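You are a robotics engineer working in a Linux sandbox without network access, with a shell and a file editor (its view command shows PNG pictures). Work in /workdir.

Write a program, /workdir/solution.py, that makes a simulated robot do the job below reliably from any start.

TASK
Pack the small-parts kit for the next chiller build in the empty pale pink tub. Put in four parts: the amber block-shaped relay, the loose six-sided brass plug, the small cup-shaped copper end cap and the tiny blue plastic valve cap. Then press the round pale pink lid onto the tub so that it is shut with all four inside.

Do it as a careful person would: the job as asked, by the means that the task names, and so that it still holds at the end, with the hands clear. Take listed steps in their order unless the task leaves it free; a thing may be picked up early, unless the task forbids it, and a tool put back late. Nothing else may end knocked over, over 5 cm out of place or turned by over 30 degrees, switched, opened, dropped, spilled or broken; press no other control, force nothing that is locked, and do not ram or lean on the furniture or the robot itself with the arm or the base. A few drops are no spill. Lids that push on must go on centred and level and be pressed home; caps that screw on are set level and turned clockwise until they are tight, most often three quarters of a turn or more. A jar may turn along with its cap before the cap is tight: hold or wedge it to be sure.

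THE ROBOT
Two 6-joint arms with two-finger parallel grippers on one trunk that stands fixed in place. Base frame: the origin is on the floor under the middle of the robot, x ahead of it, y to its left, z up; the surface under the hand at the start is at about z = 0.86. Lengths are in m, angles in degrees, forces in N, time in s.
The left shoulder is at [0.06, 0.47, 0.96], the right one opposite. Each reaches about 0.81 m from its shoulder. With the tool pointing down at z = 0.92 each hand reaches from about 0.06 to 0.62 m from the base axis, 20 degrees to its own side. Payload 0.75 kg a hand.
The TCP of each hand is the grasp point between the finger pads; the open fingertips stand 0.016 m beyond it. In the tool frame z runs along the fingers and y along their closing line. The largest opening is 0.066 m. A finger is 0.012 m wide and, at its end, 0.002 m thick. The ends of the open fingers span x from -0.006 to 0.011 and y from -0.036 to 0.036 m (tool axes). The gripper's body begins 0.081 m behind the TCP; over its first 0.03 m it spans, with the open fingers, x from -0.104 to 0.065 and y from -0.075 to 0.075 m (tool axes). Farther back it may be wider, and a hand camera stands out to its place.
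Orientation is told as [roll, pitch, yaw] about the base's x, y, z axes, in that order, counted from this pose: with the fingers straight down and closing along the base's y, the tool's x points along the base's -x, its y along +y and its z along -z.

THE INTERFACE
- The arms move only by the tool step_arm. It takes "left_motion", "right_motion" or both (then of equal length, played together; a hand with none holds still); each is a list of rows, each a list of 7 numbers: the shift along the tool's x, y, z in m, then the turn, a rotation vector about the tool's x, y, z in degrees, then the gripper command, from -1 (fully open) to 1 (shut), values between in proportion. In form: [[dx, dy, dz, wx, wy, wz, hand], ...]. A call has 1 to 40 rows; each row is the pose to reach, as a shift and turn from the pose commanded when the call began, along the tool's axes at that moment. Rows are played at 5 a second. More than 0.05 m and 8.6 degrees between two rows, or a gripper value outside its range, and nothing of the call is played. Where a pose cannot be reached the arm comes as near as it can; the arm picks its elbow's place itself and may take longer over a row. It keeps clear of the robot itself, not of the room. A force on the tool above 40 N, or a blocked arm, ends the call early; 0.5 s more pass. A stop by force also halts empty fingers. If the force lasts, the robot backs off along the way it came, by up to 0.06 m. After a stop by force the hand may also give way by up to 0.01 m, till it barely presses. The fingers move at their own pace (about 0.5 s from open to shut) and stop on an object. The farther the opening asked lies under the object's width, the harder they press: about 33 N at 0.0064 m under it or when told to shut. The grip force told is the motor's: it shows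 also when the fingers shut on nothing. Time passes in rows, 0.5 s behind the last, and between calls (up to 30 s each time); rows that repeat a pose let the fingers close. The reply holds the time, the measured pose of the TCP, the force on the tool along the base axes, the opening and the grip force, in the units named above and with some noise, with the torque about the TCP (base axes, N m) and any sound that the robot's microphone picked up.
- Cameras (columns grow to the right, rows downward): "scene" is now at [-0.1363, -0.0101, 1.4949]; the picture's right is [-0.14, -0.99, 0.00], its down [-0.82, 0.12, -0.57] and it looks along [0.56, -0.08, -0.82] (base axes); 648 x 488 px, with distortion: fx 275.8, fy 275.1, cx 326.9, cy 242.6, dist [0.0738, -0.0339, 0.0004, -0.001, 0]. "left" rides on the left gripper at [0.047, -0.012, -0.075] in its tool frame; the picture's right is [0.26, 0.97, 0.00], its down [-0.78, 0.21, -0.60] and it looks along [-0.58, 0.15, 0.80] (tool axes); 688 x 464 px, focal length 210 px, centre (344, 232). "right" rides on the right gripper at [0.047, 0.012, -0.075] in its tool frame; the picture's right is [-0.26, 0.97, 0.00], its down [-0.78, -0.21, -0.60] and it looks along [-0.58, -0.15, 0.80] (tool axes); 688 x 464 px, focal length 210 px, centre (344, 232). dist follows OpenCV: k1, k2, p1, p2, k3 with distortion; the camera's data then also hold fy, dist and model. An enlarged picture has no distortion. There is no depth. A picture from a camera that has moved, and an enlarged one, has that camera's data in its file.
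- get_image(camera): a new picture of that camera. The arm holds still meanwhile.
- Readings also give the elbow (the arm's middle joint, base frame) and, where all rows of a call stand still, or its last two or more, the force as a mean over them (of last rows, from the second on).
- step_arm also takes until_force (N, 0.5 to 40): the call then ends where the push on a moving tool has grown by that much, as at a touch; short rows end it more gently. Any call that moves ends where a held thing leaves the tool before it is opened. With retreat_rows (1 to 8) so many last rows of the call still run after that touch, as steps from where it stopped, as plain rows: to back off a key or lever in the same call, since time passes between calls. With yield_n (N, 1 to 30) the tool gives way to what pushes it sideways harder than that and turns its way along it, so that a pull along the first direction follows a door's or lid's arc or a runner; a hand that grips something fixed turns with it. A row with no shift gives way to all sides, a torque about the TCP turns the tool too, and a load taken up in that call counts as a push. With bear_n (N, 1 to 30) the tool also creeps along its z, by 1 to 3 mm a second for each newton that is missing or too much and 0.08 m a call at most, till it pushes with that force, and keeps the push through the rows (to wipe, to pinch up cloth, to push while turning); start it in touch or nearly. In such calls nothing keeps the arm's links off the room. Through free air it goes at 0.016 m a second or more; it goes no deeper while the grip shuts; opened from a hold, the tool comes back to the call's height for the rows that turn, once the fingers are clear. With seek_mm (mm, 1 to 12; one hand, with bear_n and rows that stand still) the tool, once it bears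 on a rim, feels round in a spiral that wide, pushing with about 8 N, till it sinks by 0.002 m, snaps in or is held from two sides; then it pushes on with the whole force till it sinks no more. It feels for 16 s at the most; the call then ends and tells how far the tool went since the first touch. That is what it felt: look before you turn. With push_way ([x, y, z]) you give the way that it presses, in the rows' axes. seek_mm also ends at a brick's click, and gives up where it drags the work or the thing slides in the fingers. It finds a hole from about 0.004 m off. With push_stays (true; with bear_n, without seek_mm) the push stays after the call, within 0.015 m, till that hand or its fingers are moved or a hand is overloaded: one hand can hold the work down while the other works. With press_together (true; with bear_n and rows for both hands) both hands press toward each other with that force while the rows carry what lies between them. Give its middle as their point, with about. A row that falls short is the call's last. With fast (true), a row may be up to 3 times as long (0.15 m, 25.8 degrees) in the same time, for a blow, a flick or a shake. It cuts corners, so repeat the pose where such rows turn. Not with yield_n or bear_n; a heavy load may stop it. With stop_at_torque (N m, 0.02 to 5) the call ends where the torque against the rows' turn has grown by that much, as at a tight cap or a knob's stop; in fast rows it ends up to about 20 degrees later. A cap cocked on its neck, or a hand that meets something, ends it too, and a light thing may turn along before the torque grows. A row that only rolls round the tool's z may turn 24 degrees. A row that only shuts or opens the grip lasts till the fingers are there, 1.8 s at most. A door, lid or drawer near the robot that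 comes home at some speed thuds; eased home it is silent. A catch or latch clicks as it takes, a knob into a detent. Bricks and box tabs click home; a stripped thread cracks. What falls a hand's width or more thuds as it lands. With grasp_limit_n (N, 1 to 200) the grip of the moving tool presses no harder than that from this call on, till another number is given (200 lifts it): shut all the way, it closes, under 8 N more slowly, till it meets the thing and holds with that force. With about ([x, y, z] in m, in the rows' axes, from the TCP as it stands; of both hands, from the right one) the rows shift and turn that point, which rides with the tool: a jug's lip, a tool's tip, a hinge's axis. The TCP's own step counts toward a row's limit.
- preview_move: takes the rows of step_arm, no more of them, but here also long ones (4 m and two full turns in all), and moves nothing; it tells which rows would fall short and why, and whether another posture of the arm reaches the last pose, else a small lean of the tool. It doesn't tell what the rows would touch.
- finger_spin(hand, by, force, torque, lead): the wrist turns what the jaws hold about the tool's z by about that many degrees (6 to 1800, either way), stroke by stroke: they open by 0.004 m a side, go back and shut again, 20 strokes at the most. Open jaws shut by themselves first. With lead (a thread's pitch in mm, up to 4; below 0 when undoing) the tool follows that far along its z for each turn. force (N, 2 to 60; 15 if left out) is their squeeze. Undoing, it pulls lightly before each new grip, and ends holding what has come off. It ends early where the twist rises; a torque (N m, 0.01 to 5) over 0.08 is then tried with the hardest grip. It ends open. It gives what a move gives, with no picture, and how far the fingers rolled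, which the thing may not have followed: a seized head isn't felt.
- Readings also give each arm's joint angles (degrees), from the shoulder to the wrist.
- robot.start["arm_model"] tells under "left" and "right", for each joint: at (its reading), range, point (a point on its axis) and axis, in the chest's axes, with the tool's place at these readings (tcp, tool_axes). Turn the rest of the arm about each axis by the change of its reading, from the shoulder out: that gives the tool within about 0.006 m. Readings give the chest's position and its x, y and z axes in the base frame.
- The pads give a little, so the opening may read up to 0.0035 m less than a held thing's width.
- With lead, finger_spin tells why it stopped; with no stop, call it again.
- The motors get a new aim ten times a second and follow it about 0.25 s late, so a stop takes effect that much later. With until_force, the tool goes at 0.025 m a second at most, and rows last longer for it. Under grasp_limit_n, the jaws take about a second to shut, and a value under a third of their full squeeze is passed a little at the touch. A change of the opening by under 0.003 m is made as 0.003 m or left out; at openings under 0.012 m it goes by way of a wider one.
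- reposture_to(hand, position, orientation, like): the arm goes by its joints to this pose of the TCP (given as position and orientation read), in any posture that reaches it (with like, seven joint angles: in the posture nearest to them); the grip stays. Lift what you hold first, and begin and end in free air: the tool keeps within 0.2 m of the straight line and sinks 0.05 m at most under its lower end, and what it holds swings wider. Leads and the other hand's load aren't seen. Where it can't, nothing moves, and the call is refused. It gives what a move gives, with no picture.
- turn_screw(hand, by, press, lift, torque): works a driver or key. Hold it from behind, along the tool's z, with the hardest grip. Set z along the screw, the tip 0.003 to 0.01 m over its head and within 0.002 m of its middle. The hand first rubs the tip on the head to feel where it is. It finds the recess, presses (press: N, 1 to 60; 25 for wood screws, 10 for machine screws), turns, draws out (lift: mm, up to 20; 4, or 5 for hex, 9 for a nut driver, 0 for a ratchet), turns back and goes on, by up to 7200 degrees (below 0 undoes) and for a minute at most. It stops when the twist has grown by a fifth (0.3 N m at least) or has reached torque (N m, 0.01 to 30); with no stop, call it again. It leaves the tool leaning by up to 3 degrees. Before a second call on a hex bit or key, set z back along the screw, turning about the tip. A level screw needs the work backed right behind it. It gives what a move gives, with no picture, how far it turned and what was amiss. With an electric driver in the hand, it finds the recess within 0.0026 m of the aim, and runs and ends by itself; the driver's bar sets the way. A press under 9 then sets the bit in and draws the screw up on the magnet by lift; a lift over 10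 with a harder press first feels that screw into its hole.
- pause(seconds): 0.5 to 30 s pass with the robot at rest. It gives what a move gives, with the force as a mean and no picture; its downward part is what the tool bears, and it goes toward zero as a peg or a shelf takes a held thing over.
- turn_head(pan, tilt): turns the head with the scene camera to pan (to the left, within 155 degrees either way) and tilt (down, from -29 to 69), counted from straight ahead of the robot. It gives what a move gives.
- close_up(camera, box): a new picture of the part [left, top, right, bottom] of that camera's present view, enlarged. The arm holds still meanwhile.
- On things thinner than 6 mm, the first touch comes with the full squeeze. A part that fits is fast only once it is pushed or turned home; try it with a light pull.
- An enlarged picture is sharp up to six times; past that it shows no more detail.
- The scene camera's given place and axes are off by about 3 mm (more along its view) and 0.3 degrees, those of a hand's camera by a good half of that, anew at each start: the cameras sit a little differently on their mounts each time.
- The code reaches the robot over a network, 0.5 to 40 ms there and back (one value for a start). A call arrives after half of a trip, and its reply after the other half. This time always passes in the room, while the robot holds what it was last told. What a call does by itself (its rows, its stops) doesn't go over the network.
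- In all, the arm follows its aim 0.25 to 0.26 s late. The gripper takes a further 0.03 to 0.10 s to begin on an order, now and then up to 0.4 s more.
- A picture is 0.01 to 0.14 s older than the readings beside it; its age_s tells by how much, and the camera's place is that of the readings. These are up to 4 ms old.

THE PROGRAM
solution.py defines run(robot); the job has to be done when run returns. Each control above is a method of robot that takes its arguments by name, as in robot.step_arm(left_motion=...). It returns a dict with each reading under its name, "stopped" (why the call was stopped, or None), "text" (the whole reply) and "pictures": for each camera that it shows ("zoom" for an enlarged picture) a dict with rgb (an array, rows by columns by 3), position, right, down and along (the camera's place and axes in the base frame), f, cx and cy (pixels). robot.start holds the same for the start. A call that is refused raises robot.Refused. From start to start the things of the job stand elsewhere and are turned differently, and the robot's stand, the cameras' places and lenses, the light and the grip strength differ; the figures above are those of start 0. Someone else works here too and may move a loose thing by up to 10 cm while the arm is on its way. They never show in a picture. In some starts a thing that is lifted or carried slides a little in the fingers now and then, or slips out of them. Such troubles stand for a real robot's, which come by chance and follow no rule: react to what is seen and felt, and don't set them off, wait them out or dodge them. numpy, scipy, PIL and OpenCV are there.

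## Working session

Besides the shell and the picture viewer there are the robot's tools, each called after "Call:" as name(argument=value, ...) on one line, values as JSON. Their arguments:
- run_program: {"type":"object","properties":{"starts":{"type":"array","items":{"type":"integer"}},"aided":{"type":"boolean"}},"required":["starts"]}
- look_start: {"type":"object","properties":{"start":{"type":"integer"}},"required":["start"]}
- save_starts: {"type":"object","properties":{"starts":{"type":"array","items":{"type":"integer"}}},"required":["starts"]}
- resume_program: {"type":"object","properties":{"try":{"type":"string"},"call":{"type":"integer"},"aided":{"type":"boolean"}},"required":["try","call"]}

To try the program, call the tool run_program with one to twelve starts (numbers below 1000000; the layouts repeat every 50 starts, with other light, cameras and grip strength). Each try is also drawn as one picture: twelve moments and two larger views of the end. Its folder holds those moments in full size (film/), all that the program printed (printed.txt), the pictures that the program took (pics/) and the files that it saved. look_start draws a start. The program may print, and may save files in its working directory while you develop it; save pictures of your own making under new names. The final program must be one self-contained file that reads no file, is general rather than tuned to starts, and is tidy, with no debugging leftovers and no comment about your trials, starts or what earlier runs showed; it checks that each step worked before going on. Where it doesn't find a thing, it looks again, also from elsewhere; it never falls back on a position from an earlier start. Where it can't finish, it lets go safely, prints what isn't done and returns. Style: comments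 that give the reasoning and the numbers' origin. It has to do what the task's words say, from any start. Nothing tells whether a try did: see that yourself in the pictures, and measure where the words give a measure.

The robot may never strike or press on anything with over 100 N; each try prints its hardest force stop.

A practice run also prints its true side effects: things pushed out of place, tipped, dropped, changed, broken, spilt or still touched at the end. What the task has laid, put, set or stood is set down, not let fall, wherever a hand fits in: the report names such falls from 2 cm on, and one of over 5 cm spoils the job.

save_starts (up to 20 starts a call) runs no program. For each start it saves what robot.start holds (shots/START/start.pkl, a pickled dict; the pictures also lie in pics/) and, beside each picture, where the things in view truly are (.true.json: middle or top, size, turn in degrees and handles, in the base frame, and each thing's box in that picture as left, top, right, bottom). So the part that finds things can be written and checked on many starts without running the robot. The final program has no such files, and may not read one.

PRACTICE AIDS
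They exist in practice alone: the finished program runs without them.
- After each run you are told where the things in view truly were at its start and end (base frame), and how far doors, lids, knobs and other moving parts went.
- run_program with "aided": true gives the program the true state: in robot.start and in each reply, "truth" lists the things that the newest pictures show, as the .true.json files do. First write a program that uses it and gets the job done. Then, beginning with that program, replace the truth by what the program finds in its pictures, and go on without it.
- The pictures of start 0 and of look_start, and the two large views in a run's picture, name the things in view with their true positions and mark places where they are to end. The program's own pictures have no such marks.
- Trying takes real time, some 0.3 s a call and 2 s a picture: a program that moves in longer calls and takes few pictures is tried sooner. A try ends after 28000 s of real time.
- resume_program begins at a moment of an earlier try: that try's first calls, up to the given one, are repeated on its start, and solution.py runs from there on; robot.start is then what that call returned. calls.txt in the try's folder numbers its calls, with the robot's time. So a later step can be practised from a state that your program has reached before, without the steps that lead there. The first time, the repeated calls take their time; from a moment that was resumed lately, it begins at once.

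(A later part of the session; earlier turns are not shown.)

```bash
cd /workdir && ls && wc -l src/*.py && cat src/a_core.py
```

```text
build.sh
chk.py
col.py
dev.py
dump.py
e1.py
e2.py
e3.py
e4.py
e5.py
e6.py
e7.py
e8.py
kin.py
lay.py
lg.sh
lib0.py
lib1.py
lid.sh
mont.py
ov.py
pics
plot.py
reg.py
runs
sheet.py
shots
solution.py
src
start0
stiff.py
t1.py
t2.py
t3.py
t4.py
t5.py
t6.py
t7.py
t_cal.py
t_chart.py
t_find.py
t_off.py
t_plan.py
t_reg.py
t_rel.py
t_time.py
tab.py
v
  241 src/a_core.py
  258 src/b_see.py
  211 src/c_plan.py
  547 src/d_job.py
   50 src/z_dev.py
 1307 total
from collections import namedtuple
from contextlib import suppress
from itertools import product

import cv2
import numpy as np
from scipy.optimize import least_squares
from scipy.spatial.transform import Rotation

BENCH = 0.86
UP = np.array([0.0, 0.0, 1.0])
JAW = 0.066


class Mishap(Exception):
    """A step went wrong and may be tried again."""


def turn(axes, angles):
    return Rotation.from_euler(axes, angles, degrees=True).as_matrix()


def spin(vector):
    return Rotation.from_rotvec(vector, degrees=True).as_matrix()


def spin_of(matrix):
    return Rotation.from_matrix(matrix).as_rotvec(degrees=True)


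def compass(angle):
    """Level unit vector, counted from the base's x to the left."""
    return np.array([np.cos(np.radians(angle)), np.sin(np.radians(angle)), 0.0])


def bearing(vector):
    return np.degrees(np.arctan2(vector[1], vector[0]))


def at(point, z):
    return np.array([point[0], point[1], z])


def apart(a, b):
    """Level distance between two points."""
    return np.hypot(a[0] - b[0], a[1] - b[1])


class Pose:
    """Place p and axes R (columns) of a tool or camera."""

    def __init__(self, p, R):
        self.p, self.R = np.array(p, float), R

    def shifted(self, by):
        return Pose(self.p + by, self.R)

    def at_height(self, z):
        return Pose(at(self.p, z), self.R)

    def backed(self, by):
        return self.shifted(-by * self.R[:, 2])

    def place(self, points):
        return np.asarray(points) @ self.R.T + self.p

    def local(self, points):
        return (np.asarray(points) - self.p) @ self.R


def leaning(heading, tilt, roll=0.0):
    """Tool axes with the fingers leaning by tilt from straight down toward heading."""
    return turn("ZYZ", [heading, 180.0 - tilt, roll])


class Arm:
    UPPER, FORE, HAND = 0.3058, 0.300, 0.200
    STIFFNESS = np.array([3.0, 4.6, 5.0, 0.9, 2.6, 0.7])

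    def __init__(self, side):
        self.side = side
        self.sign = 1 if side == "left" else -1
        self.shoulder = np.array([0.06, 0.47 * self.sign, 0.96])
        self.read = self.aim = None
        self.width = self.opening = JAW
        self.error = np.zeros(6)
        self.learnt = np.zeros((2, 6))
        self.force = np.zeros(3)

    @property
    def pose(self):
        return self.corrected(self.read, self.error)

    def corrected(self, pose, error):
        return Pose(pose.p + error[:3] / 1000, self.forward(self.joints(pose) + np.r_[0, 0, 0, error[3:]]).R)

    def as_read(self, pose):
        read = self.corrected(pose, -self.error)
        return Pose(read.p, pose.R @ self.corrected(read, self.error).R.T @ read.R)

    def heading(self, point):
        return bearing(point - self.shoulder)

    def stretch(self, pose):
        return np.linalg.norm(pose.p - self.HAND * pose.R[:, 2] - self.shoulder)

    def strain(self, pose):
        pose = self.as_read(pose)
        q, stretch = self.joints(pose), self.stretch(pose)
        if stretch > 0.592 or q[1] > 67 or abs(q[3]) > 100 or not 14 < q[4] < 121 or abs(q[5]) > 166:
            return np.inf
        return 20 * max(stretch - 0.57, 0)

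    def swing(self, pose):
        return abs(self.joints(self.as_read(pose)) - self.joints(self.read))[3:].max()

    def within_reach(self, pose):
        wrist = self.as_read(pose).backed(self.HAND).p - self.shoulder
        excess = np.hypot(*wrist[:2]) - np.sqrt(0.585 ** 2 - wrist[2] ** 2)
        return pose.shifted(-max(excess, 0) * compass(bearing(wrist)))

    def joints(self, pose):
        wrist = pose.p - self.HAND * pose.R[:, 2] - self.shoulder
        a, b = self.UPPER, self.FORE
        d = min(np.linalg.norm(wrist), a + b - 0.002)
        elbow = np.degrees(np.arccos((d * d - a * a - b * b) / (2 * a * b)))
        lift = np.degrees(np.arctan2(np.hypot(*wrist[:2]), wrist[2])
                          - np.arccos((d * d + a * a - b * b) / (2 * a * d)))
        waist = bearing(wrist)
        rest = turn("ZY", [waist, lift + elbow]).T @ pose.R
        return np.r_[waist, lift, elbow, Rotation.from_matrix(rest).as_euler("ZYZ", degrees=True)]

    def forward(self, q):
        upper, fore = turn("ZY", q[:2]), turn("ZY", [q[0], q[1] + q[2]])
        R = fore @ turn("ZYZ", q[3:])
        return Pose(self.shoulder + self.UPPER * upper[:, 2] + self.FORE * fore[:, 2] + self.HAND * R[:, 2], R)

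    def lags(self, q):
        out = self.UPPER * np.sin(np.radians(q[1])) + self.FORE * np.sin(np.radians(q[1] + q[2]))
        return np.array([[-0.12, -0.3 - 5.0 * out, -0.65, -0.15, -0.45, -0.15],
                         [0.12, 0.0, 0.0, 0.15, 0.15, 0.15]]) + self.learnt

    def aim_for(self, q, way):
        back, forth = self.lags(q)
        lead = (back * (1 - way) + forth * (1 + way)) / 2
        if self.force.any():
            levers = np.array([self.forward(q + d).p - self.forward(q).p for d in 0.01 * np.eye(6)]) / np.radians(0.01)
            lead += levers @ self.force / self.STIFFNESS
        return self.forward(q + lead)

    def plan(self, goal, steps, relax):
        start, goal = self.read, self.as_read(goal)
        q0, q1 = self.joints(start), self.joints(goal)
        aims, q, self.way = [], q0, np.zeros(6)
        for t in np.arange(1, steps + 1) / steps:
            before = q
            q = self.joints(Pose(start.p + t * (goal.p - start.p), self.forward(q0 + t * (q1 - q0)).R))
            self.way = np.where(abs(q - before) > 0.03, np.sign(q - before), self.way)
            if not aims:
                aims.append(self.aim_for(before, self.way))
            aims.append(self.aim_for(q, self.way))
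        self.wanted = q
        return aims + [aims[-1]] + [self.aim_for(q, 0 * self.way)] * relax

    def learn(self):
        miss = np.clip(self.wanted - self.joints(self.read), -1, 1)
        self.learnt += 0.6 * miss * np.array([self.way <= 0, self.way >= 0])
        self.learnt = np.clip(self.learnt, -1.2, 1.2)


class Rig:
    def __init__(self, robot):
        self.robot = robot
        self.left, self.right = self.arms = Arm("left"), Arm("right")
        self.heard = ""
        self.note(robot.start)
        for arm in self.arms:
            self.resync(arm)

    def note(self, reply):
        if "left_position" in reply:
            self.reply = reply
            self.heard += str(reply.get("heard", ""))
            for arm in self.arms:
                R = turn("xyz", reply[arm.side + "_orientation"]) @ leaning(0, 0)
                arm.read = Pose(reply[arm.side + "_position"], R)
                arm.width = reply[arm.side + "_width"]
        return reply

    def resync(self, arm):
        reply, arm.aim = self.reply, arm.read
        self.note(self.robot.reposture_to(
            hand=arm.side, position=reply[arm.side + "_position"],
            orientation=reply[arm.side + "_orientation"], like=reply[arm.side + "_joint angles"]))

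    def play(self, aims, **options):
        rows = {arm: [] for arm in aims}
        last = {arm: arm.aim for arm in aims}
        for k in range(len(next(iter(aims.values())))):
            legs = {arm: (aims[arm][k].p - last[arm].p, spin_of(aims[arm][k].R @ last[arm].R.T)) for arm in aims}
            parts = 1 + int(max(max(np.linalg.norm(d) / 0.048, np.linalg.norm(w) / 8.3) for d, w in legs.values()))
            for arm, (d, w) in legs.items():
                rows[arm] += [Pose(last[arm].p + d * t, spin(w * t) @ last[arm].R) for t in np.arange(1, parts + 1) / parts]
                last[arm] = aims[arm][k]
        count = len(rows[arm])
        for first in range(0, count, 40):
            motion = {}
            for arm in aims:
                grip = 1 - 2 * arm.opening / JAW
                batch = rows[arm][first:first + 40]
                motion[arm.side + "_motion"] = [
                    [*map(float, arm.aim.local(pose.p)), *map(float, spin_of(arm.aim.R.T @ pose.R)), float(grip)]
                    for pose in batch]
                arm.aim = batch[-1]
            stopped = self.note(self.robot.step_arm(**motion, **options))["stopped"]
            if stopped:
                for arm in aims:
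                    arm.aim = arm.read
                raise Mishap(stopped)

    def move(self, goals, step=0.03, learn=True, relax=True, **options):
        steps = 1
        for arm, goal in goals.items():
            way = max(np.linalg.norm(goal.p - arm.pose.p), arm.swing(goal) / 230)
            steps = max(steps, int(np.ceil(way / step)))
        self.play({arm: arm.plan(goal, steps, relax) for arm, goal in goals.items()}, **options)
        if learn:
            for arm in goals:
                arm.learn()

    def settle(self, goals, within=0.0015, step=0.02):
        for _ in range(4):
            goals = {arm: goal for arm, goal in goals.items()
                     if np.linalg.norm(goal.p - arm.pose.p) > within
                     or np.linalg.norm(spin_of(goal.R @ arm.pose.R.T)) > 1.5}
            if goals:
                self.move(goals, step)

    def jaws(self, arm, opening, **options):
        arm.opening = opening
        self.play({arm: [arm.aim] * 4}, **options)
```

```bash
cd /workdir && cat src/b_see.py
```

```text
def ring(radius, z, count=32):
    return np.array([at(radius * compass(a), z) for a in np.arange(count) * 360 / count])


def oblong(x, y, z):
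    corners = [(x - 0.002, y), (x, y - 0.002)]
    return np.array([[i * a, j * b, z] for a, b in corners for i in (1, -1) for j in (1, -1)])


AROUND = ring(1, 0, 48)[:, :2]
UPRIGHT = (0, 0)


class Thing:
    def __init__(self, name, colour, layers, hold=None, rests=(UPRIGHT,)):
        self.name, self.colour, self.hold, self.rests = name, colour, hold, rests
        self.shape = np.vstack(layers)
        self.round, self.big = len(layers[0]) > 8, np.ptp(self.shape, axis=0).max() > 0.04
        self.sure = 0.4 if colour == "pink" else 0.5 if self.big else 0.6
        self.pose, self.rest, self.rivals = None, UPRIGHT, []

    def resting(self, x, y, yaw=0.0, rest=UPRIGHT):
        R = turn("xyz", [*rest, 0 if self.round and rest[0] != 90 else yaw])
        return Pose([x, y, BENCH - min((self.shape @ R[2]).min(), 0)], R)

    @property
    def points(self):
        return self.pose.place(self.shape)

    @property
    def middle(self):
        return (self.points.min(0) + self.points.max(0)) / 2

    @property
    def top(self):
        return self.points[:, 2].max()

    def width(self, toward):
        return np.ptp(self.points @ compass(toward))

    def gaps(self, points):
        sideways = points[..., :2] @ AROUND[::2].T - (self.points[:, :2] @ AROUND[::2].T).max(0)
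        return np.maximum(sideways.max(-1), points[..., 2] - self.top)


TUB_RADIUS, TUB_FOOT, TUB_HEIGHT, LID_RADIUS, LID_HEIGHT = 0.053, 0.048, 0.094, 0.056, 0.012
RIM, FLOOR, SEAT = BENCH + TUB_HEIGHT, BENCH + 0.004, BENCH + TUB_HEIGHT - 0.0075
BORE, TAPER = 0.0495, (TUB_RADIUS - TUB_FOOT) / TUB_HEIGHT


def things_of_the_job():
    ways = (UPRIGHT, (90, 0), (180, 0))
    return (
        Thing("tub", "pink", [ring(TUB_FOOT, 0, 72), ring(TUB_RADIUS, TUB_HEIGHT, 72)]),
        Thing("lid", "pink", [ring(LID_RADIUS, 0, 72), ring(LID_RADIUS, LID_HEIGHT, 72)]),
        Thing("shut tub", "pink", [ring(TUB_FOOT, 0, 72), ring(LID_RADIUS, SEAT - BENCH, 72),
                                   ring(LID_RADIUS, SEAT - BENCH + LID_HEIGHT, 72)]),
        Thing("relay", "yellow", [oblong(0.0165, 0.0135, 0.004), oblong(0.0170, 0.0140, 0.039),
                                  oblong(0.0155, 0.0125, 0.043)], 0.010, (UPRIGHT, (90, 0), (0, 90))),
        Thing("brass plug", "yellow", [ring(0.0129, 0.001), ring(0.0129, 0.0075), ring(0.0086, 0.021)], 0.003, ways),
        Thing("copper end cap", "orange", [ring(0.0106, 0.001), ring(0.0118, 0.022)], 0.008, ways[:2]),
        Thing("blue valve cap", "blue", [ring(0.010, 0.001), ring(0.010, 0.011), ring(0.0086, 0.019)], 0.006, ways))


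Sighting = namedtuple("Sighting", "score pose rest middle")


def merit(sighting):
    return sighting.score + 0.15 * (sighting.rest == UPRIGHT and sighting.score > 0)


class Picture:
    def __init__(self, shot):
        self.rgb, self.f = shot["rgb"], shot["f"]
        self.centre = np.array([shot["cx"], shot["cy"]]) - 0.5
        self.eye = Pose(shot["position"], np.column_stack([shot["right"], shot["down"], shot["along"]]))
        red, green, blue = cv2.split(np.log(cv2.GaussianBlur(self.rgb.astype(np.float32), (0, 0), 1.0) + 8))
        a, b = red - green, green - blue
        x, y, _ = self.spot(np.indices(a.shape[::-1]).T, BENCH).T
        middle = ((abs(x - 0.5) < 0.24) & (abs(y) < 0.5)).T
        pale = (middle if middle.mean() > 0.05 else True) & (abs(a) < 0.25) & (abs(b) < 0.25)
        pale &= green > np.percentile(green[pale], 80) - 0.5
        bench = pale & (abs(a - b - np.percentile((a - b)[pale], 25)) < 0.04)
        a, b, self.light = (c - np.median(c[bench]) for c in (a, b, green))
        hue, depth = np.degrees(np.arctan2(b, a)) % 360, np.hypot(a, b)
        self.bare = (abs(self.light) < 0.5) & (abs(a - b) < 0.05) & (depth < 0.1)
        self.masks = {"yellow": (depth > 0.17) & (hue > 55) & (hue < 100) & (self.light > -1.2),
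                      "orange": (depth > 0.22) & (hue > 15) & (hue < 58),
                      "blue": (depth > 0.28) & (hue > 215) & (hue < 262),
                      "pink": (a - b > 0.065) & (hue > 265) & (depth < 0.35) & (self.light > -1.2),
                      "dark": (self.light < -0.9) & (depth < 0.3)}
        for colour, mask in self.masks.items():
            side = 9 if colour == "dark" else 3
            self.masks[colour] = cv2.morphologyEx(mask.astype(np.uint8), cv2.MORPH_OPEN, np.ones((side, side)))
        _, labels, stats, _ = cv2.connectedComponentsWithStats(self.masks["dark"])
        self.masks["dark"] &= stats[labels, cv2.CC_STAT_AREA] > 4000

    def pixels(self, points, eye=None):
        local = (eye or self.eye).local(points)
        return self.centre + self.f * local[..., :2] / np.maximum(local[..., 2:], 1e-3)

    def pixel_index(self, points):
        return np.clip(self.pixels(points), 0, np.array(self.light.shape[::-1]) - 1).round().astype(int).T

    def spot(self, pixel, z):
        ray = (pixel - self.centre) / self.f @ self.eye.R.T[:2] + self.eye.R[:, 2]
        return self.eye.p + ray * (z - self.eye.p[2]) / np.minimum(ray[..., 2:], -1e-3)

    def pixel_size(self, point):
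        return max(self.eye.local(point)[2], 0.02) / self.f

    def spans(self, points):
        return (self.pixels(points) @ AROUND.T).max(0)

    def silhouette(self, points, grown):
        hull = cv2.convexHull(np.clip(self.pixels(points), -3000, 3000).round().astype(np.int32))
        mask = cv2.fillConvexPoly(np.zeros(self.light.shape, np.uint8), hull, 1)
        return cv2.polylines(mask, [hull], True, 1, 1 + int(2 * grown / self.pixel_size(points.mean(0))))

    def hides(self, front, thing):
        u, v = self.pixel_index(thing.middle)
        return self.silhouette(front.points, 0.015)[v, u]

    def outlines(self, mask, thing):
        blobs = [blob[:, 0] for blob in cv2.findContours(mask, cv2.RETR_EXTERNAL, cv2.CHAIN_APPROX_NONE)[0]
                 if len(blob) > 15]
        for blob in blobs:
            yield blob
            span = 0.9 * np.ptp(thing.shape, axis=0).max() / self.pixel_size(self.spot(blob.mean(0), BENCH))
            pieces = [other for other in blobs if np.linalg.norm(other.mean(0) - blob.mean(0)) < span]
            if len(pieces) > 1 and len(blob) == max(map(len, pieces)):
                yield np.vstack(pieces)

    def find(self, thing, rest=UPRIGHT, near=None, within=0.0, behind=None):
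        mask, hidden = self.masks[thing.colour], np.pad(self.masks["dark"][1:-1, 1:-1], 1, constant_values=1)
        if thing.colour != "pink":
            hidden |= cv2.erode(self.masks["pink"], np.ones((3, 3)))
        if thing.colour != "blue":
            hidden |= self.masks["blue"]
        if behind is not None:
            cover = self.silhouette(behind, 0.003)
            mask, hidden = mask & ~cover, hidden | cover
        hidden = cv2.dilate(hidden, np.ones((9, 9)))
        best, level = Sighting(0.0, None, rest, None), BENCH + thing.shape[:, 2].max() / 2
        for outline in self.outlines(mask, thing):
            middle = (outline.min(0) + outline.max(0)) / 2
            guess = self.spot(middle, level)
            if not (0.15 < guess[0] < 0.8 and abs(guess[1]) < 0.5):
                continue
            if near is not None and apart(guess, near) > within + np.ptp(thing.shape[:, 0]):
                continue
            touch = outline[(outline @ AROUND.T).argmax(0)]
            reach, free = (touch * AROUND).sum(1) + 0.4, hidden[touch[:, 1], touch[:, 0]] == 0
            spans = self.spans(thing.resting(*guess[:2]).place(thing.shape))
            if not 0.5 < reach.mean() / spans.mean() < 1.8:
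                continue
            guesses = [guess]
            if thing.colour == "pink" and abs(reach.mean() / spans.mean() - 1) > 0.08:
                guesses += [self.spot(middle + (reach[k] - spans[k]) * AROUND[k], level) for k in range(0, 48, 8)]
            yaws = range(0, 360, 60) if 90 in rest else [0] if thing.round else [0, 60, 120]
            for guess, yaw in product(guesses, yaws):
                start = guess - thing.resting(0, 0, yaw, rest).place(thing.shape).mean(0)
                sighting = self.fit(thing, rest, [*start[:2], yaw], reach, free)
                if sighting.score > best.score and (near is None or apart(sighting.middle, near) < within):
                    best = sighting
        return best

    def fit(self, thing, rest, v, reach, free):
        size = self.pixel_size(at(v, BENCH + thing.shape[:, 2].max() / 2))
        slack = 0.0004 + 0.7 * size

        def gaps(v):
            gap = (self.spans(thing.resting(*v, rest).place(thing.shape)) - reach) * size / slack
            return np.where(free, gap, np.minimum(gap, 0))

        for scale in (3, 1):
            v = least_squares(gaps, v, loss="cauchy", f_scale=scale, x_scale=[1, 1, 3000], max_nfev=20).x
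        gap, pose = gaps(v) / (1.7 if thing.colour == "pink" else 1), thing.resting(*v, rest)
        return Sighting(np.mean(free / (1 + gap ** 4)) - np.mean(gap > 2), pose, rest, pose.place(thing.shape).mean(0))


class BenchMap:
    CELL, CORNER, SHAPE = 0.0006, np.array([0.15, -0.45, BENCH]), (1000, 1500)

    def __init__(self, pictures):
        cells = np.dstack([*np.indices(self.SHAPE), np.zeros(self.SHAPE)]).astype(np.float32)
        self.points = self.CORNER + self.CELL * cells
        layers = [self.specks(picture, picture.eye, self.points) for picture in pictures]
        self.known = sum(known for _, known in layers)
        self.marks = sum(marks for marks, _ in layers) / np.maximum(self.known, 1)
        self.eye = pictures[0].eye.p
        self.bare = cv2.morphologyEx((self.known > 0).astype(np.uint8), cv2.MORPH_CLOSE, np.ones((21, 21)))
        front = np.flatnonzero(self.bare[:300, 250:-250].mean(1) < 0.5).max(initial=0)
        self.edge = self.CORNER[0] + self.CELL * front + 0.014
        self.bare[:front + 50] = 1

    def cells(self, points):
        cells = np.clip((points - self.CORNER)[..., :2] / self.CELL, 0, np.array(self.SHAPE) - 1).astype(np.int32)
        return cells[..., 0], cells[..., 1]

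    def beyond(self, points):
        """Where the scene camera's lines of sight through these points meet the bench."""
        return self.eye + (points - self.eye) * (BENCH - self.eye[2]) / (points[..., 2:] - self.eye[2])

    def leave_out(self, things):
        for thing in things:
            hull = cv2.convexHull(np.column_stack(self.cells(self.beyond(thing.points))[::-1]))
            cv2.polylines(cv2.fillConvexPoly(self.bare, hull, 1), [hull], True, 1, 30)
        self.room = self.CELL * cv2.distanceTransform(self.bare, cv2.DIST_L2, 3)

    def gaps(self, points):
        return np.maximum(self.room[self.cells(points)], self.room[self.cells(self.beyond(points))])

    @staticmethod
    def specks(picture, eye, points):
        u, v = cv2.split(picture.pixels(points, eye).astype(np.float32))
        light = cv2.remap(picture.light, u, v, cv2.INTER_LINEAR)
        bare = cv2.remap(picture.bare.astype(np.float32), u, v, cv2.INTER_LINEAR)
        known = cv2.erode((cv2.blur(bare, (5, 5)) > 0.6).astype(np.uint8), np.ones((11, 11))).astype(np.float32)
        fine, broad = (cv2.GaussianBlur(light * known, (0, 0), s) / (cv2.GaussianBlur(known, (0, 0), s) + 1e-6)
                       for s in (1.7, 5))
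        return np.clip(fine - broad, -0.03, 0.03) * known, known

    def place(self, picture, eye, before):
        start, half = eye(before), 25
        middle = ((start.p + 0.08 * start.R[:, 2] - self.CORNER) / self.CELL).astype(int)
        window = tuple(slice(max(c - 400, 0), max(c + 400, 200)) for c in middle[:2])
        points, marks = self.points[window], self.marks[window]
        v = before
        for search in (55, 14, 6):
            seen, known = self.specks(picture, eye(v), points)
            known *= (self.known[window] > 0) & (np.linalg.norm(points - start.p, axis=2) < 0.32)
            share, edge = cv2.blur(known, (2 * half, 2 * half)), half + search
            starts, spots = [], []
            for i in range(edge, known.shape[0] - edge, half):
                for j in range(edge, known.shape[1] - edge, half):
                    if share[i, j] > 0.75:
                        match = cv2.matchTemplate(marks[i - edge:i + edge, j - edge:j + edge],
                                                  seen[i - half:i + half, j - half:j + half], cv2.TM_CCOEFF_NORMED)
                        _, score, _, (dj, di) = cv2.minMaxLoc(match)
                        if score > 0.45:
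                            starts.append(points[i, j])
                            spots.append(points[i + di - search, j + dj - search])
            if len(spots) < 10:
                return None
            pixels = picture.pixels(np.array(starts), eye(v))

            def misses(w):
                return np.r_[(picture.pixels(np.array(spots), eye(w)) - pixels).ravel(), (w - before) / 2]

            for scale in (10, 4, 1) if search > 20 else (1,):
                fit = least_squares(misses, v, loss="cauchy", f_scale=scale)
                v = fit.x
        agree = np.linalg.norm(fit.fun[:-6].reshape(-1, 2), axis=1) < 1.5
        self.dev = (v, len(agree), agree.sum(), np.sqrt(np.diag(np.linalg.inv(fit.jac.T @ fit.jac))))
        return v if agree.sum() >= max(12, 0.35 * len(agree)) else None
```

```bash
cd /workdir && cat src/c_plan.py
```

```text
FINGER = np.array([(-0.068, -0.022, 0.022, 0.027), (-0.045, -0.026, 0.026, 0.025),
                   (-0.032, -0.021, 0.024, 0.023), (0.017, -0.004, 0.009, 0.003)])
PAD = np.array([0.0025, 0.0, 0.010])
TRAVEL, NEAR, CARRY = 1.02, 0.04, RIM + 0.018
LID_TILT, LID_REACH, LID_OPENING, TIP_DROP = 28, 0.058, 0.055, 0.019
PINCH_OPENING = 0.046


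def fingers(opening):
    points = []
    for z in np.linspace(FINGER[0, 0], FINGER[-1, 0], 18):
        low, high, thick = (np.interp(z, FINGER[:, 0], FINGER[:, k]) for k in (1, 2, 3))
        points += product((low, high), (opening / 2 + thick, -opening / 2 - thick), [z])
    return np.array(points)


def plate(low, high, half, z):
    xs, ys = (np.linspace(a, b, int((b - a) / 0.007) + 2) for a, b in ((low, high), (-half, half)))
    return np.array(list(product(xs, ys, [z])))


BODY = np.vstack([plate(-0.02, 0.02, 0.075, -0.075), plate(0.033, 0.061, 0.026, -0.06),
                  plate(0.058, 0.065, 0.026, -0.085), plate(-0.104, -0.02, 0.025, -0.085),
                  plate(0.04, 0.045, 0.045, -0.15)])


def tilt_of(pose):
    return -np.degrees(np.arcsin(pose.R[2, 0]))


def hover(arm, pose):
    return arm.within_reach(pose.at_height(max(TRAVEL, pose.p[2])))


def grid(xs, ys, cell):
    return [np.array([x, y, BENCH]) for x, y in product(*(np.arange(a, b + cell / 2, cell) for a, b in (xs, ys)))]


def clasp(arms, lid, half=LID_REACH):
    """Poses of both hands with the lid, whose underside has the given pose, between their fingertips."""
    return {arm: Pose(lid.place([0, arm.sign * half, TIP_DROP + 0.002]), lid.R @ leaning(-90 * arm.sign, LID_TILT))
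            for arm in arms}


def level(point, z):
    return Pose(at(point, z), np.eye(3))


class Planner:
    def __init__(self, arms, tub, lid, parts):
        self.arms, self.tub, self.lid, self.parts = arms, tub, lid, parts
        self.bench, self.filled = None, np.zeros((0, 3))
        self.troubles, self.ease, self.chance = 0, 0, np.random.default_rng(0)

    def impasse(self, why):
        self.ease = min(self.ease + 1, 3)
        return Mishap(why)

    def whim(self):
        return self.chance.uniform(0, 0.3 * min(self.troubles, 4))

    def loose(self, *but):
        return [thing for thing in (self.tub, self.lid, *self.parts) if thing.pose and thing not in but]

    def gaps(self, points, *but):
        return np.min([self.bench.gaps(points)] + [thing.gaps(points) for thing in self.loose(*but)], axis=0)

    def room(self, arm, pose, opening, *but):
        near = pose.backed(NEAR)
        path = np.vstack([np.linspace(pose.p, near.p, 3), np.linspace(near.p, hover(arm, near).p, 4)[1:]])
        cloud = np.vstack([fingers(opening), BODY[::2]]) @ pose.R.T + path[:, None]
        cloud = cloud[cloud[..., 2] < RIM + 0.015]
        return self.gaps(cloud, *but).min() if cloud[:, 2].min() > BENCH + 0.001 else 0.0

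    def grip(self, arm, part, *but):
        pad = at(part.middle, max(part.top - (part.hold if part.rest == UPRIGHT else 0.011), BENCH + 0.012))
        yaw = bearing((part.pose.R @ turn("xyz", [*part.rest, 0]).T)[:, 0])
        ways = []
        for heading, tilt in product(yaw + np.arange(0, 360, 10), [*range(-30, 60, 10), 55]):
            R, width = leaning(heading, tilt), part.width(heading + 90)
            pose = Pose(pad + 0.007 * (part.big and width < 0.029) * compass(heading) - R @ PAD, R)
            cost = (arm.strain(pose) + arm.strain(hover(arm, pose.backed(NEAR))) + 0.03 * abs(tilt + (10 if part.big else 20))
                    + 200 * width + 0.002 * arm.swing(pose) + self.whim())
            if cost < np.inf and width < (0.047 if self.ease else 0.04):
                ways.append((cost, pose, min(width + 0.022, JAW)))
        best = (np.inf, None, None)
        for cost, pose, opening in sorted(ways, key=lambda way: way[0]):
            if cost < best[0]:
                room = self.room(arm, pose, opening, part, *but)
                cost += 200 * max(0.018 - room, 0) if room > 0.005 - 0.0015 * self.ease else np.inf
                if cost < best[0]:
                    best = (cost, pose, opening)
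        return best[1:]

    def stopover(self, arm, part, grip):
        spots = grid((self.bench.edge + 0.05, 0.58), (-0.34, 0.34), 0.02)
        for spot in sorted(spots, key=lambda spot: apart(spot, part.middle)):
            if apart(spot, arm.shoulder) < 0.53 and self.gaps(spot, part) > 0.05:
                for R in (turn("z", swing) for swing in (0, 30, -30, 60, -60)):
                    pose = Pose(spot + R @ (grip.p - at(part.middle, BENCH - 0.001)), R @ grip.R)
                    if arm.strain(pose) < np.inf and self.room(arm, pose, 0.055, part) > 0.012:
                        return pose
        raise self.impasse(f"there is no room to set the {part.name} down")

    def way_in(self, arm, part, grip, opening):
        held, centre = grip.local(part.points), at(self.tub.middle, RIM)
        depths = np.arange(0.0, 0.08, 0.002)
        best = (np.inf, None, None)
        for tilt, offset in product(range(-25, 15, 5), (-0.003, 0.0, 0.003)):
            R = leaning(0, tilt)
            path = offset * R[:, 0] + depths[:, None] * R[:, 2]
            inner, outer = (points @ R.T + path[:, None] for points in (np.vstack([fingers(opening), held]), BODY))
            radius, height = np.linalg.norm(inner[..., :2], axis=-1), inner[..., 2]
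            wall = np.hypot(np.maximum(height, 0), np.maximum(BORE + TAPER * np.minimum(height, 0) - radius, 0))
            rim = np.hypot(np.maximum(outer[..., 2], 0), np.linalg.norm(outer[..., :2], axis=-1) - BORE - 0.002)
            fall = RIM - FLOOR + height.min(1)
            k = np.sum(np.minimum.accumulate((wall.min(1) > 0.0025) & (rim.min(1) > 0.006) & (fall > 0.002))) - 1
            if k < 0 or fall[k] > (0.035 if part.rest == UPRIGHT else 0.042):
                continue
            back = (held @ R[2]).min() / R[2, 2] + 0.012 + depths[k]
            for frame in (Pose(centre, turn("z", heading)) for heading in range(0, 360, 15)):
                pose = Pose(frame.place(path[k]), frame.R @ R)
                aside = at(pose.place(held.mean(0)) - centre, 0)
                crowd = np.exp(-np.sum((self.filled - aside) ** 2, axis=1) / 0.018 ** 2).sum()
                cost = (arm.strain(pose) + arm.strain(pose.backed(back)) + 0.001 * arm.swing(pose) + self.whim()
                        + 100 * max(fall[k], 0.008) + 0.01 * crowd + 0.03 * part.big * abs(tilt - tilt_of(grip))
                        + (100 if part.big else 30) * (aside[0] / 2 - np.linalg.norm(aside)))
                if cost < best[0]:
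                    best = (cost, pose, back)
                    self.dev = (bearing(pose.R[:, 1]) - 90, tilt, offset, fall[k], crowd / 1000, *aside[:2])
        return best[1:]

    def pinches(self):
        ways = []
        for arm, swing, tilt, side in product(self.arms, range(-60, 61, 15), range(0, 70, 10), (90, -90)):
            heading = arm.heading(self.tub.middle) + swing
            height = RIM - 0.004 + 0.00035 * max(tilt - 40, 0)
            pose = Pose(at(self.tub.middle + 0.05 * compass(heading + side), height), leaning(heading, tilt))
            cost = 2 * arm.strain(pose) + 0.02 * abs(tilt - 10) + 0.005 * abs(swing) + self.whim()
            if cost < np.inf and self.room(arm, pose, PINCH_OPENING, self.tub) > 0.002:
                ways.append((cost, arm, pose))
        return sorted(ways, key=lambda way: way[0])

    def shift_of_tub(self, ready):
        stands, now, pinches = [], self.tub.pose, self.pinches()
        front = self.bench.edge + TUB_FOOT + 0.008
        home = [max(front, 0.28), 0.0]
        for spot in grid((front, 0.5), (-0.2, 0.2), 0.01):
            room = self.gaps(spot, self.tub) - TUB_RADIUS
            if room > 0.02:
                path = np.linspace(now.p, spot, 15)
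                tops = [thing.top for thing in self.loose(self.tub) if thing.gaps(path).min() < TUB_RADIUS + 0.008]
                lift = max(tops + [BENCH]) - BENCH + 0.012
                stands.append((apart(spot, home) + 3 * max(0.06 - room, 0) + 3 * lift, spot, lift))
        for _, spot, lift in sorted(stands, key=lambda stand: stand[0]):
            ways = ((arm, pose, spot, lift) for _, arm, pose in pinches
                    if all(arm.strain(pose.shifted(by)) < limit for by, limit in (
                        (spot - now.p, 0.3), (spot - now.p + lift * UP, 0.3), (lift * UP, np.inf))))
            self.tub.pose = level(spot, BENCH)
            way = pinches and ready(0.02) and next(ways, None)
            self.tub.pose = now
            if way:
                return way
        raise self.impasse("the tub cannot be brought within reach")

    def serves(self, arm, margin=0.0):
        return apart(self.tub.middle, arm.shoulder) < 0.57 - margin

    def next_part(self):
        for part in self.loose(self.tub, self.lid):
            for arm in sorted(self.arms, key=lambda arm: max(apart(part.middle, arm.shoulder), 0.5)
                              - 0.07 * self.serves(arm)):
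                if self.grip(arm, part, self.tub)[0]:
                    return arm, part
        raise self.impasse("no hand can get at the parts that are left")

    def span(self, point):
        hands = clasp(self.arms, level(point, CARRY)).items()
        return max(arm.stretch(pose) if arm.strain(pose) < np.inf else np.inf for arm, pose in hands)

    def both_reach(self, point, margin):
        return self.span(point) + margin < 0.555 + 0.01 * self.ease

    def can_clasp(self, spot, margin):
        hands = clasp(self.arms, level(spot, BENCH + 0.002), LID_REACH + 0.02).items()
        return (self.gaps(spot, self.lid) > LID_RADIUS + 0.005 + margin and self.both_reach(spot, margin)
                and all(self.room(arm, pose, LID_OPENING, self.lid) > 0.004 + margin / 2 for arm, pose in hands))

    def places_for_lid(self, margin):
        spots = grid((self.bench.edge + LID_RADIUS, 0.48), (-0.04, 0.04), 0.01)
        return sorted((spot for spot in spots if self.can_clasp(spot, margin)),
                      key=lambda spot: max(self.span(spot), 0.52) + 0.05 * apart(spot, self.lid.middle) + self.whim() / 100)

    def push_of_lid(self):
        start, spots = self.lid.pose.p, self.places_for_lid(0.012)[:15]
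        nearer = min(self.arms, key=lambda arm: apart(start, arm.shoulder))
        if spots and apart(start, nearer.shoulder) > 0.53:
            spots += [start - 0.07 * compass(nearer.heading(start) + swing) for swing in (0, 30, -30)]
        for (flip, tilt), spot, arm in product(((0, LID_TILT), (0, 10), (180, 10), (180, 25)), spots, self.arms):
            way = bearing(spot - start)
            behind = start - (LID_REACH + 0.02) * compass(way) + (TIP_DROP + 0.002) * UP
            first = Pose(behind, leaning(way + flip, tilt))
            length = apart(spot, start) + 0.02
            path = [first.shifted(along * compass(way)) for along in np.linspace(0, length, 6)]
            if (max(map(arm.strain, path)) < np.inf
                    and self.gaps(np.linspace(start, spot, 12), self.lid).min() > LID_RADIUS + 0.004
                    and all(self.room(arm, pose, LID_OPENING, self.lid) > 0.004 for pose in path)):
                return arm, first, length * compass(way)
        return None
```

```bash
cd /workdir && sed -n 1,290p src/d_job.py
```

```text
TILES = [np.array([x, y, BENCH]) for x in (0.28, 0.43, 0.58) for y in (-0.33, -0.11, 0.11, 0.33)]
GRIP, SQUEEZE = 14, 11
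Hold = namedtuple("Hold", "arm part grip")


class Job:
    def __init__(self, robot):
        self.robot, self.rig = robot, Rig(robot)
        self.tub, self.lid, self.shut_tub, *self.parts = things_of_the_job()
        self.packed, self.let_in, self.areas = [], [], {}
        self.holding = None
        self.lid_on = self.lid_fast = False
        self.scene = self.bench = None
        self.plan = Planner(self.rig.arms, self.tub, self.lid, self.parts)

    # ---- looking

    def view(self, point, half=0.17):
        (u, v), w = self.scene.pixels(point), half / self.scene.pixel_size(point)
        box = [int(u - w), int(v - 0.75 * w), int(u + w), int(v + 0.75 * w)]
        return Picture(self.robot.close_up(camera="scene", box=box)["pictures"]["zoom"])

    def sight(self, arm):
        picture = Picture(self.robot.get_image(camera=arm.side)["pictures"][arm.side])
        mount = Pose(arm.read.local(picture.eye.p), arm.read.R.T @ picture.eye.R)

        def eye(error):
            tool = arm.corrected(arm.read, error)
            return Pose(tool.place(mount.p), tool.R @ mount.R)

        error = self.bench.place(picture, eye, arm.error)
        dev("sight", arm, error, self.bench)
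        if error is not None:
            arm.error = error
        picture.eye = eye(arm.error)
        return picture

    def find(self, picture, thing, rest, near=None, within=0.0):
        eye, behind = picture.eye.p, None
        if self.tub.pose and thing not in (self.tub, self.shut_tub):
            if near is None or np.linalg.norm(near - eye) >= np.linalg.norm(self.tub.middle - eye):
                behind = self.tub.points
        return picture.find(thing, rest, near, within, behind)

    def find_again(self, picture, thing, within):
        return self.find(picture, thing, thing.rest, thing.middle, within)

    def search(self, things, pictures, *area):
        for thing in things:
            found = [self.find(picture, thing, rest, *area) for picture in pictures for rest in thing.rests]
            best = max(found, key=merit)
            dev("seen" if best.score > thing.sure else "weak", thing, best)
            if best.score > thing.sure:
                thing.pose, thing.rest = best.pose, best.rest
                thing.rivals = [rival for rival in found if rival.score > 0.3 and apart(rival.middle, best.middle) < 0.025]
        return [thing for thing in things if thing.pose is None]

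    def search_by_hand(self, missing):
        for arm, (x, y) in product(self.rig.arms, ((0.5, 0.05), (0.3, 0.0), (0.5, 0.25))):
            if missing:
                point = np.array([x, y * arm.sign, TRAVEL + 0.02])
                self.park(arm)
                self.travel(arm, Pose(point, leaning(arm.heading(point), 0)))
                missing = self.search(missing, [self.sight(arm)])
        return missing

    def survey(self):
        self.park()
        self.rig.note(self.robot.turn_head(pan=0, tilt=48))
        self.scene = Picture(self.robot.get_image(camera="scene")["pictures"]["scene"])
        tiles, things = [self.view(point) for point in TILES], [self.tub, self.lid, *self.parts]
        missing = self.search(things, tiles)
        self.bench = BenchMap(tiles)
        for arm, (x, y) in product(self.rig.arms, ((0.32, 0.27), (0.38, 0.2))):
            if not arm.error.any():
                point = np.array([x, y * arm.sign, TRAVEL])
                self.rig.move({arm: Pose(point, leaning(arm.heading(point), -15))})
                missing = self.search(missing, [self.sight(arm)])
        self.search_by_hand(missing)
        self.bench.leave_out([thing for thing in things if thing.pose])
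        self.plan.bench = self.bench

    def review(self):
        self.park()
        whole = self.view(np.array([0.42, 0.0, BENCH]), 0.36)
        held = [self.holding.part] if self.holding else []
        things = [thing for thing in (self.tub, self.lid, *self.parts) if thing not in self.packed + held]
        for thing in things:
            if thing.pose and self.find_again(whole, thing, 0.012).score < 0.3 and not (
                    thing is not self.tub and self.tub.pose and whole.hides(self.tub, thing)):
                thing.pose = None
        missing = [thing for thing in things if thing.pose is None]
        if missing:
            dev("missing", missing)
            missing = self.search(missing, [self.view(point) for point in TILES])
            if self.lid in missing and self.tub.pose and self.find_shut_tub():
                return
            missing = self.search_by_hand(missing)
        if self.tub in missing or self.lid in missing:
            raise Mishap(f"the {missing[0].name} is nowhere to be seen")
        if missing:
            self.look_for_strays(missing)
        self.packed = self.search(self.packed, [whole], self.tub.middle, 0.16)
        self.park()

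    def look_for_strays(self, missing):
        arm = min(self.rig.arms, key=lambda arm: apart(self.tub.middle, arm.shoulder))
        self.park(arm)
        self.travel(arm, Pose(self.tub.middle, leaning(arm.heading(self.tub.middle) + 120, -20)))
        self.look_inside(arm, missing)
        for part in missing:
            if part not in self.packed + self.let_in:
                raise Mishap(f"the {part.name} is nowhere to be seen")
        self.packed = list({*self.packed, *missing})

    def look_inside(self, arm, parts):
        picture = self.sight(arm)
        floor = np.array([at(spot, 0) for spot in grid((-0.044, 0.044), (-0.044, 0.044), 0.002)])
        floor = floor[np.linalg.norm(floor, axis=1) < 0.045]
        u, v = picture.pixel_index(at(self.tub.middle, FLOOR + 0.02) + floor)
        filled = {part.colour: floor[picture.masks[part.colour][v, u] > 0] for part in self.parts}
        areas = {colour: len(spots) * 0.002 ** 2 for colour, spots in filled.items()}
        self.plan.filled = np.vstack([*filled.values(), filled["yellow"]])
        dev("colours", {k: round(v * 1e6) for k, v in areas.items()})
        new = [part for part in parts if areas[part.colour] > self.areas.get(part.colour, 0) + 1e-4]
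        if new:
            self.packed, self.areas = self.packed + new, areas

    def choose_rest(self, picture, thing):
        def agreement(first):
            second = self.find(picture, thing, first.rest, first.middle, 0.02)
            return merit(first) + merit(second) - (apart(first.middle, second.middle) / 0.01 if second.pose else 2)

        firsts = [max(rivals, key=merit) for rivals in (
            [rival for rival in thing.rivals if rival.rest == rest] for rest in thing.rests) if rivals]
        if len(firsts) > 1:
            _, thing.pose, thing.rest, _ = max(firsts, key=agreement)
        thing.rivals = []

    def spot(self, arm, thing):
        picture = self.sight(arm)
        if thing is not self.tub:
            tub = self.find_again(picture, self.tub, 0.12)
            if tub.score > 0.5 and apart(tub.middle, self.tub.middle) > 0.025:
                self.tub.pose = tub.pose
                raise Mishap("the tub has been moved")
        self.choose_rest(picture, thing)
        sighting = self.find_again(picture, thing, 0.02)
        if sighting.score < 0.3:
            dev("weak", thing, sighting)
            sighting = self.find_again(self.view(thing.middle), thing, 0.02)
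        dev("seen", thing, sighting)
        before, thing.pose = thing.middle, sighting.pose if sighting.score > 0.3 else None
        if thing.pose is None:
            raise Mishap(f"the {thing.name} is not where it was")
        return at(thing.middle - before, 0)

    # ---- moving

    def rise(self, arms):
        low = {arm: hover(arm, arm.pose) for arm in arms if arm.pose.p[2] < TRAVEL - 0.015}
        if low:
            self.rig.move(low)

    def travel(self, arm, pose):
        self.rise([arm])
        self.rig.move({arm: hover(arm, pose)}, 0.04)

    def park(self, *but):
        goals = {arm: Pose([0.3, 0.5 * arm.sign, 1.08], leaning(-30 * arm.sign, 0))
                 for arm in self.rig.arms if arm not in but}
        goals = {arm: goal for arm, goal in goals.items() if np.linalg.norm(goal.p - arm.pose.p) > 0.03}
        if goals:
            self.rise(goals)
            self.rig.move(goals, 0.045, learn=False)

    def look_over(self, arm, thing, goal, back=NEAR):
        self.travel(arm, goal.backed(back))
        return goal.shifted(self.spot(arm, thing))

    def close_in(self, arm, thing, goal, back=NEAR):
        if apart(arm.pose.p, hover(arm, goal.backed(back)).p) > 0.01 or arm.swing(goal) > 10:
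            self.travel(arm, goal.backed(back))
        self.rig.move({arm: goal.backed(back)}, 0.02)
        goal = goal.shifted(self.spot(arm, thing))
        self.rig.settle({arm: goal.backed(back)})
        self.rig.move({arm: goal}, 0.01, learn=False)
        dev("arrived", arm, goal)
        if np.linalg.norm(goal.p - arm.pose.p) > 0.008:
            raise Mishap(f"the hand is held up at the {thing.name}")
        return goal

    # ---- the tub

    def move_tub(self, ready):
        arm, pinch, spot, lift = self.plan.shift_of_tub(ready)
        dev("move_tub", arm, pinch, spot, lift)
        arm.opening = PINCH_OPENING
        pinch = self.close_in(arm, self.tub, self.look_over(arm, self.tub, pinch))
        self.rig.jaws(arm, 0.0, grasp_limit_n=15)
        dev("shut", arm, self.tub)
        if not 0.0005 < arm.width < 0.01:
            raise Mishap("the fingers have missed the tub's wall")
        there = pinch.shifted(spot - self.tub.pose.p)
        self.rig.move({arm: pinch.shifted(lift * UP)}, 0.012, learn=False)
        self.rig.move({arm: there.shifted(lift * UP)}, 0.02, learn=False)
        self.rig.move({arm: there.shifted(-0.002 * UP)}, 0.008, learn=False)
        self.tub.pose = level(spot, BENCH)
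        self.rig.jaws(arm, 0.03)
        self.rig.move({arm: there.backed(NEAR)}, 0.02)

    # ---- the parts

    def take(self, arm, part):
        grip, arm.opening = self.plan.grip(arm, part)
        self.look_over(arm, part, grip)
        grip, opening = self.plan.grip(arm, part)
        if grip is None:
            raise Mishap(f"there is no room to take the {part.name}")
        arm.opening = opening
        grip = self.close_in(arm, part, grip)
        self.rig.settle({arm: grip}, 0.002, 0.01)
        self.rig.jaws(arm, 0.0, grasp_limit_n=GRIP)
        dev("shut", arm, part)
        if arm.width < 0.012:
            raise Mishap(f"the fingers have missed the {part.name}")
        self.holding = Hold(arm, part, arm.pose)
        self.rig.move({arm: grip.backed(NEAR)}, 0.015, learn=False)

    def lower(self, arm, goal, left):
        for pose in map(goal.backed, np.linspace(left, 0, 2 + int(left / 0.009))[1:]):
            self.rig.move({arm: pose}, 0.005, learn=False)
            dev("arrived", arm, pose)
            if arm.pose.p[2] - pose.p[2] > 0.003:
                break

    def set_down(self):
        arm, part, grip = self.holding
        there = self.plan.stopover(arm, part, grip)
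        dev("set_down", arm, there)
        self.travel(arm, there.backed(NEAR))
        self.rig.move({arm: there.backed(NEAR)}, 0.02)
        self.sight(arm)
        self.rig.move({arm: there.backed(0.008)}, 0.01, learn=False)
        self.lower(arm, there.shifted(-0.002 * UP), 0.008)
        self.rig.jaws(arm, arm.width + 0.02)
        part.pose = Pose(at(there.place(grip.local(part.pose.p)), part.pose.p[2]), there.R @ grip.R.T @ part.pose.R)
        self.holding = None
        self.rig.move({arm: there.backed(NEAR)}, 0.02)

    def put_in(self):
        arm, part, grip = self.holding
        opening = arm.width + 0.005
        inside, back = self.plan.way_in(arm, part, grip, opening)
        if inside is None:
            return self.set_down()
        dev("way_in", self.plan)
        inside = self.look_over(arm, self.tub, inside, back)
        left = max(FLOOR + 0.046 - inside.place(grip.local(part.points))[:, 2].min(), 0)
        inside = self.close_in(arm, self.tub, inside.backed(left), back - left).backed(-left)
        self.lower(arm, inside, left)
        self.rig.jaws(arm, opening)
        self.holding, part.pose = None, None
        self.let_in.append(part)
        dev("released", self, part)
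        self.rig.move({arm: arm.pose.backed(0.022)}, 0.01, learn=False)
        self.rig.jaws(arm, opening + 0.01)
        self.rig.move({arm: inside.backed(back)}, 0.015, learn=False)
        self.rig.jaws(arm, JAW)
        self.look_inside(arm, [part])

    def pack(self):
        if not self.holding:
            arm, part = self.plan.next_part()

            def ready(margin):
                return self.plan.serves(arm, margin) and self.plan.grip(arm, part)[0]

            if not ready(0):
                return self.move_tub(ready)
            self.take(arm, part)
        arm, part, grip = self.holding
        if part.big and (tilt_of(grip) > 15 or arm.width > 0.029) and apart(part.middle, arm.shoulder) > 0.54:
            self.set_down()
        else:
            self.put_in()

    # ---- the lid
```

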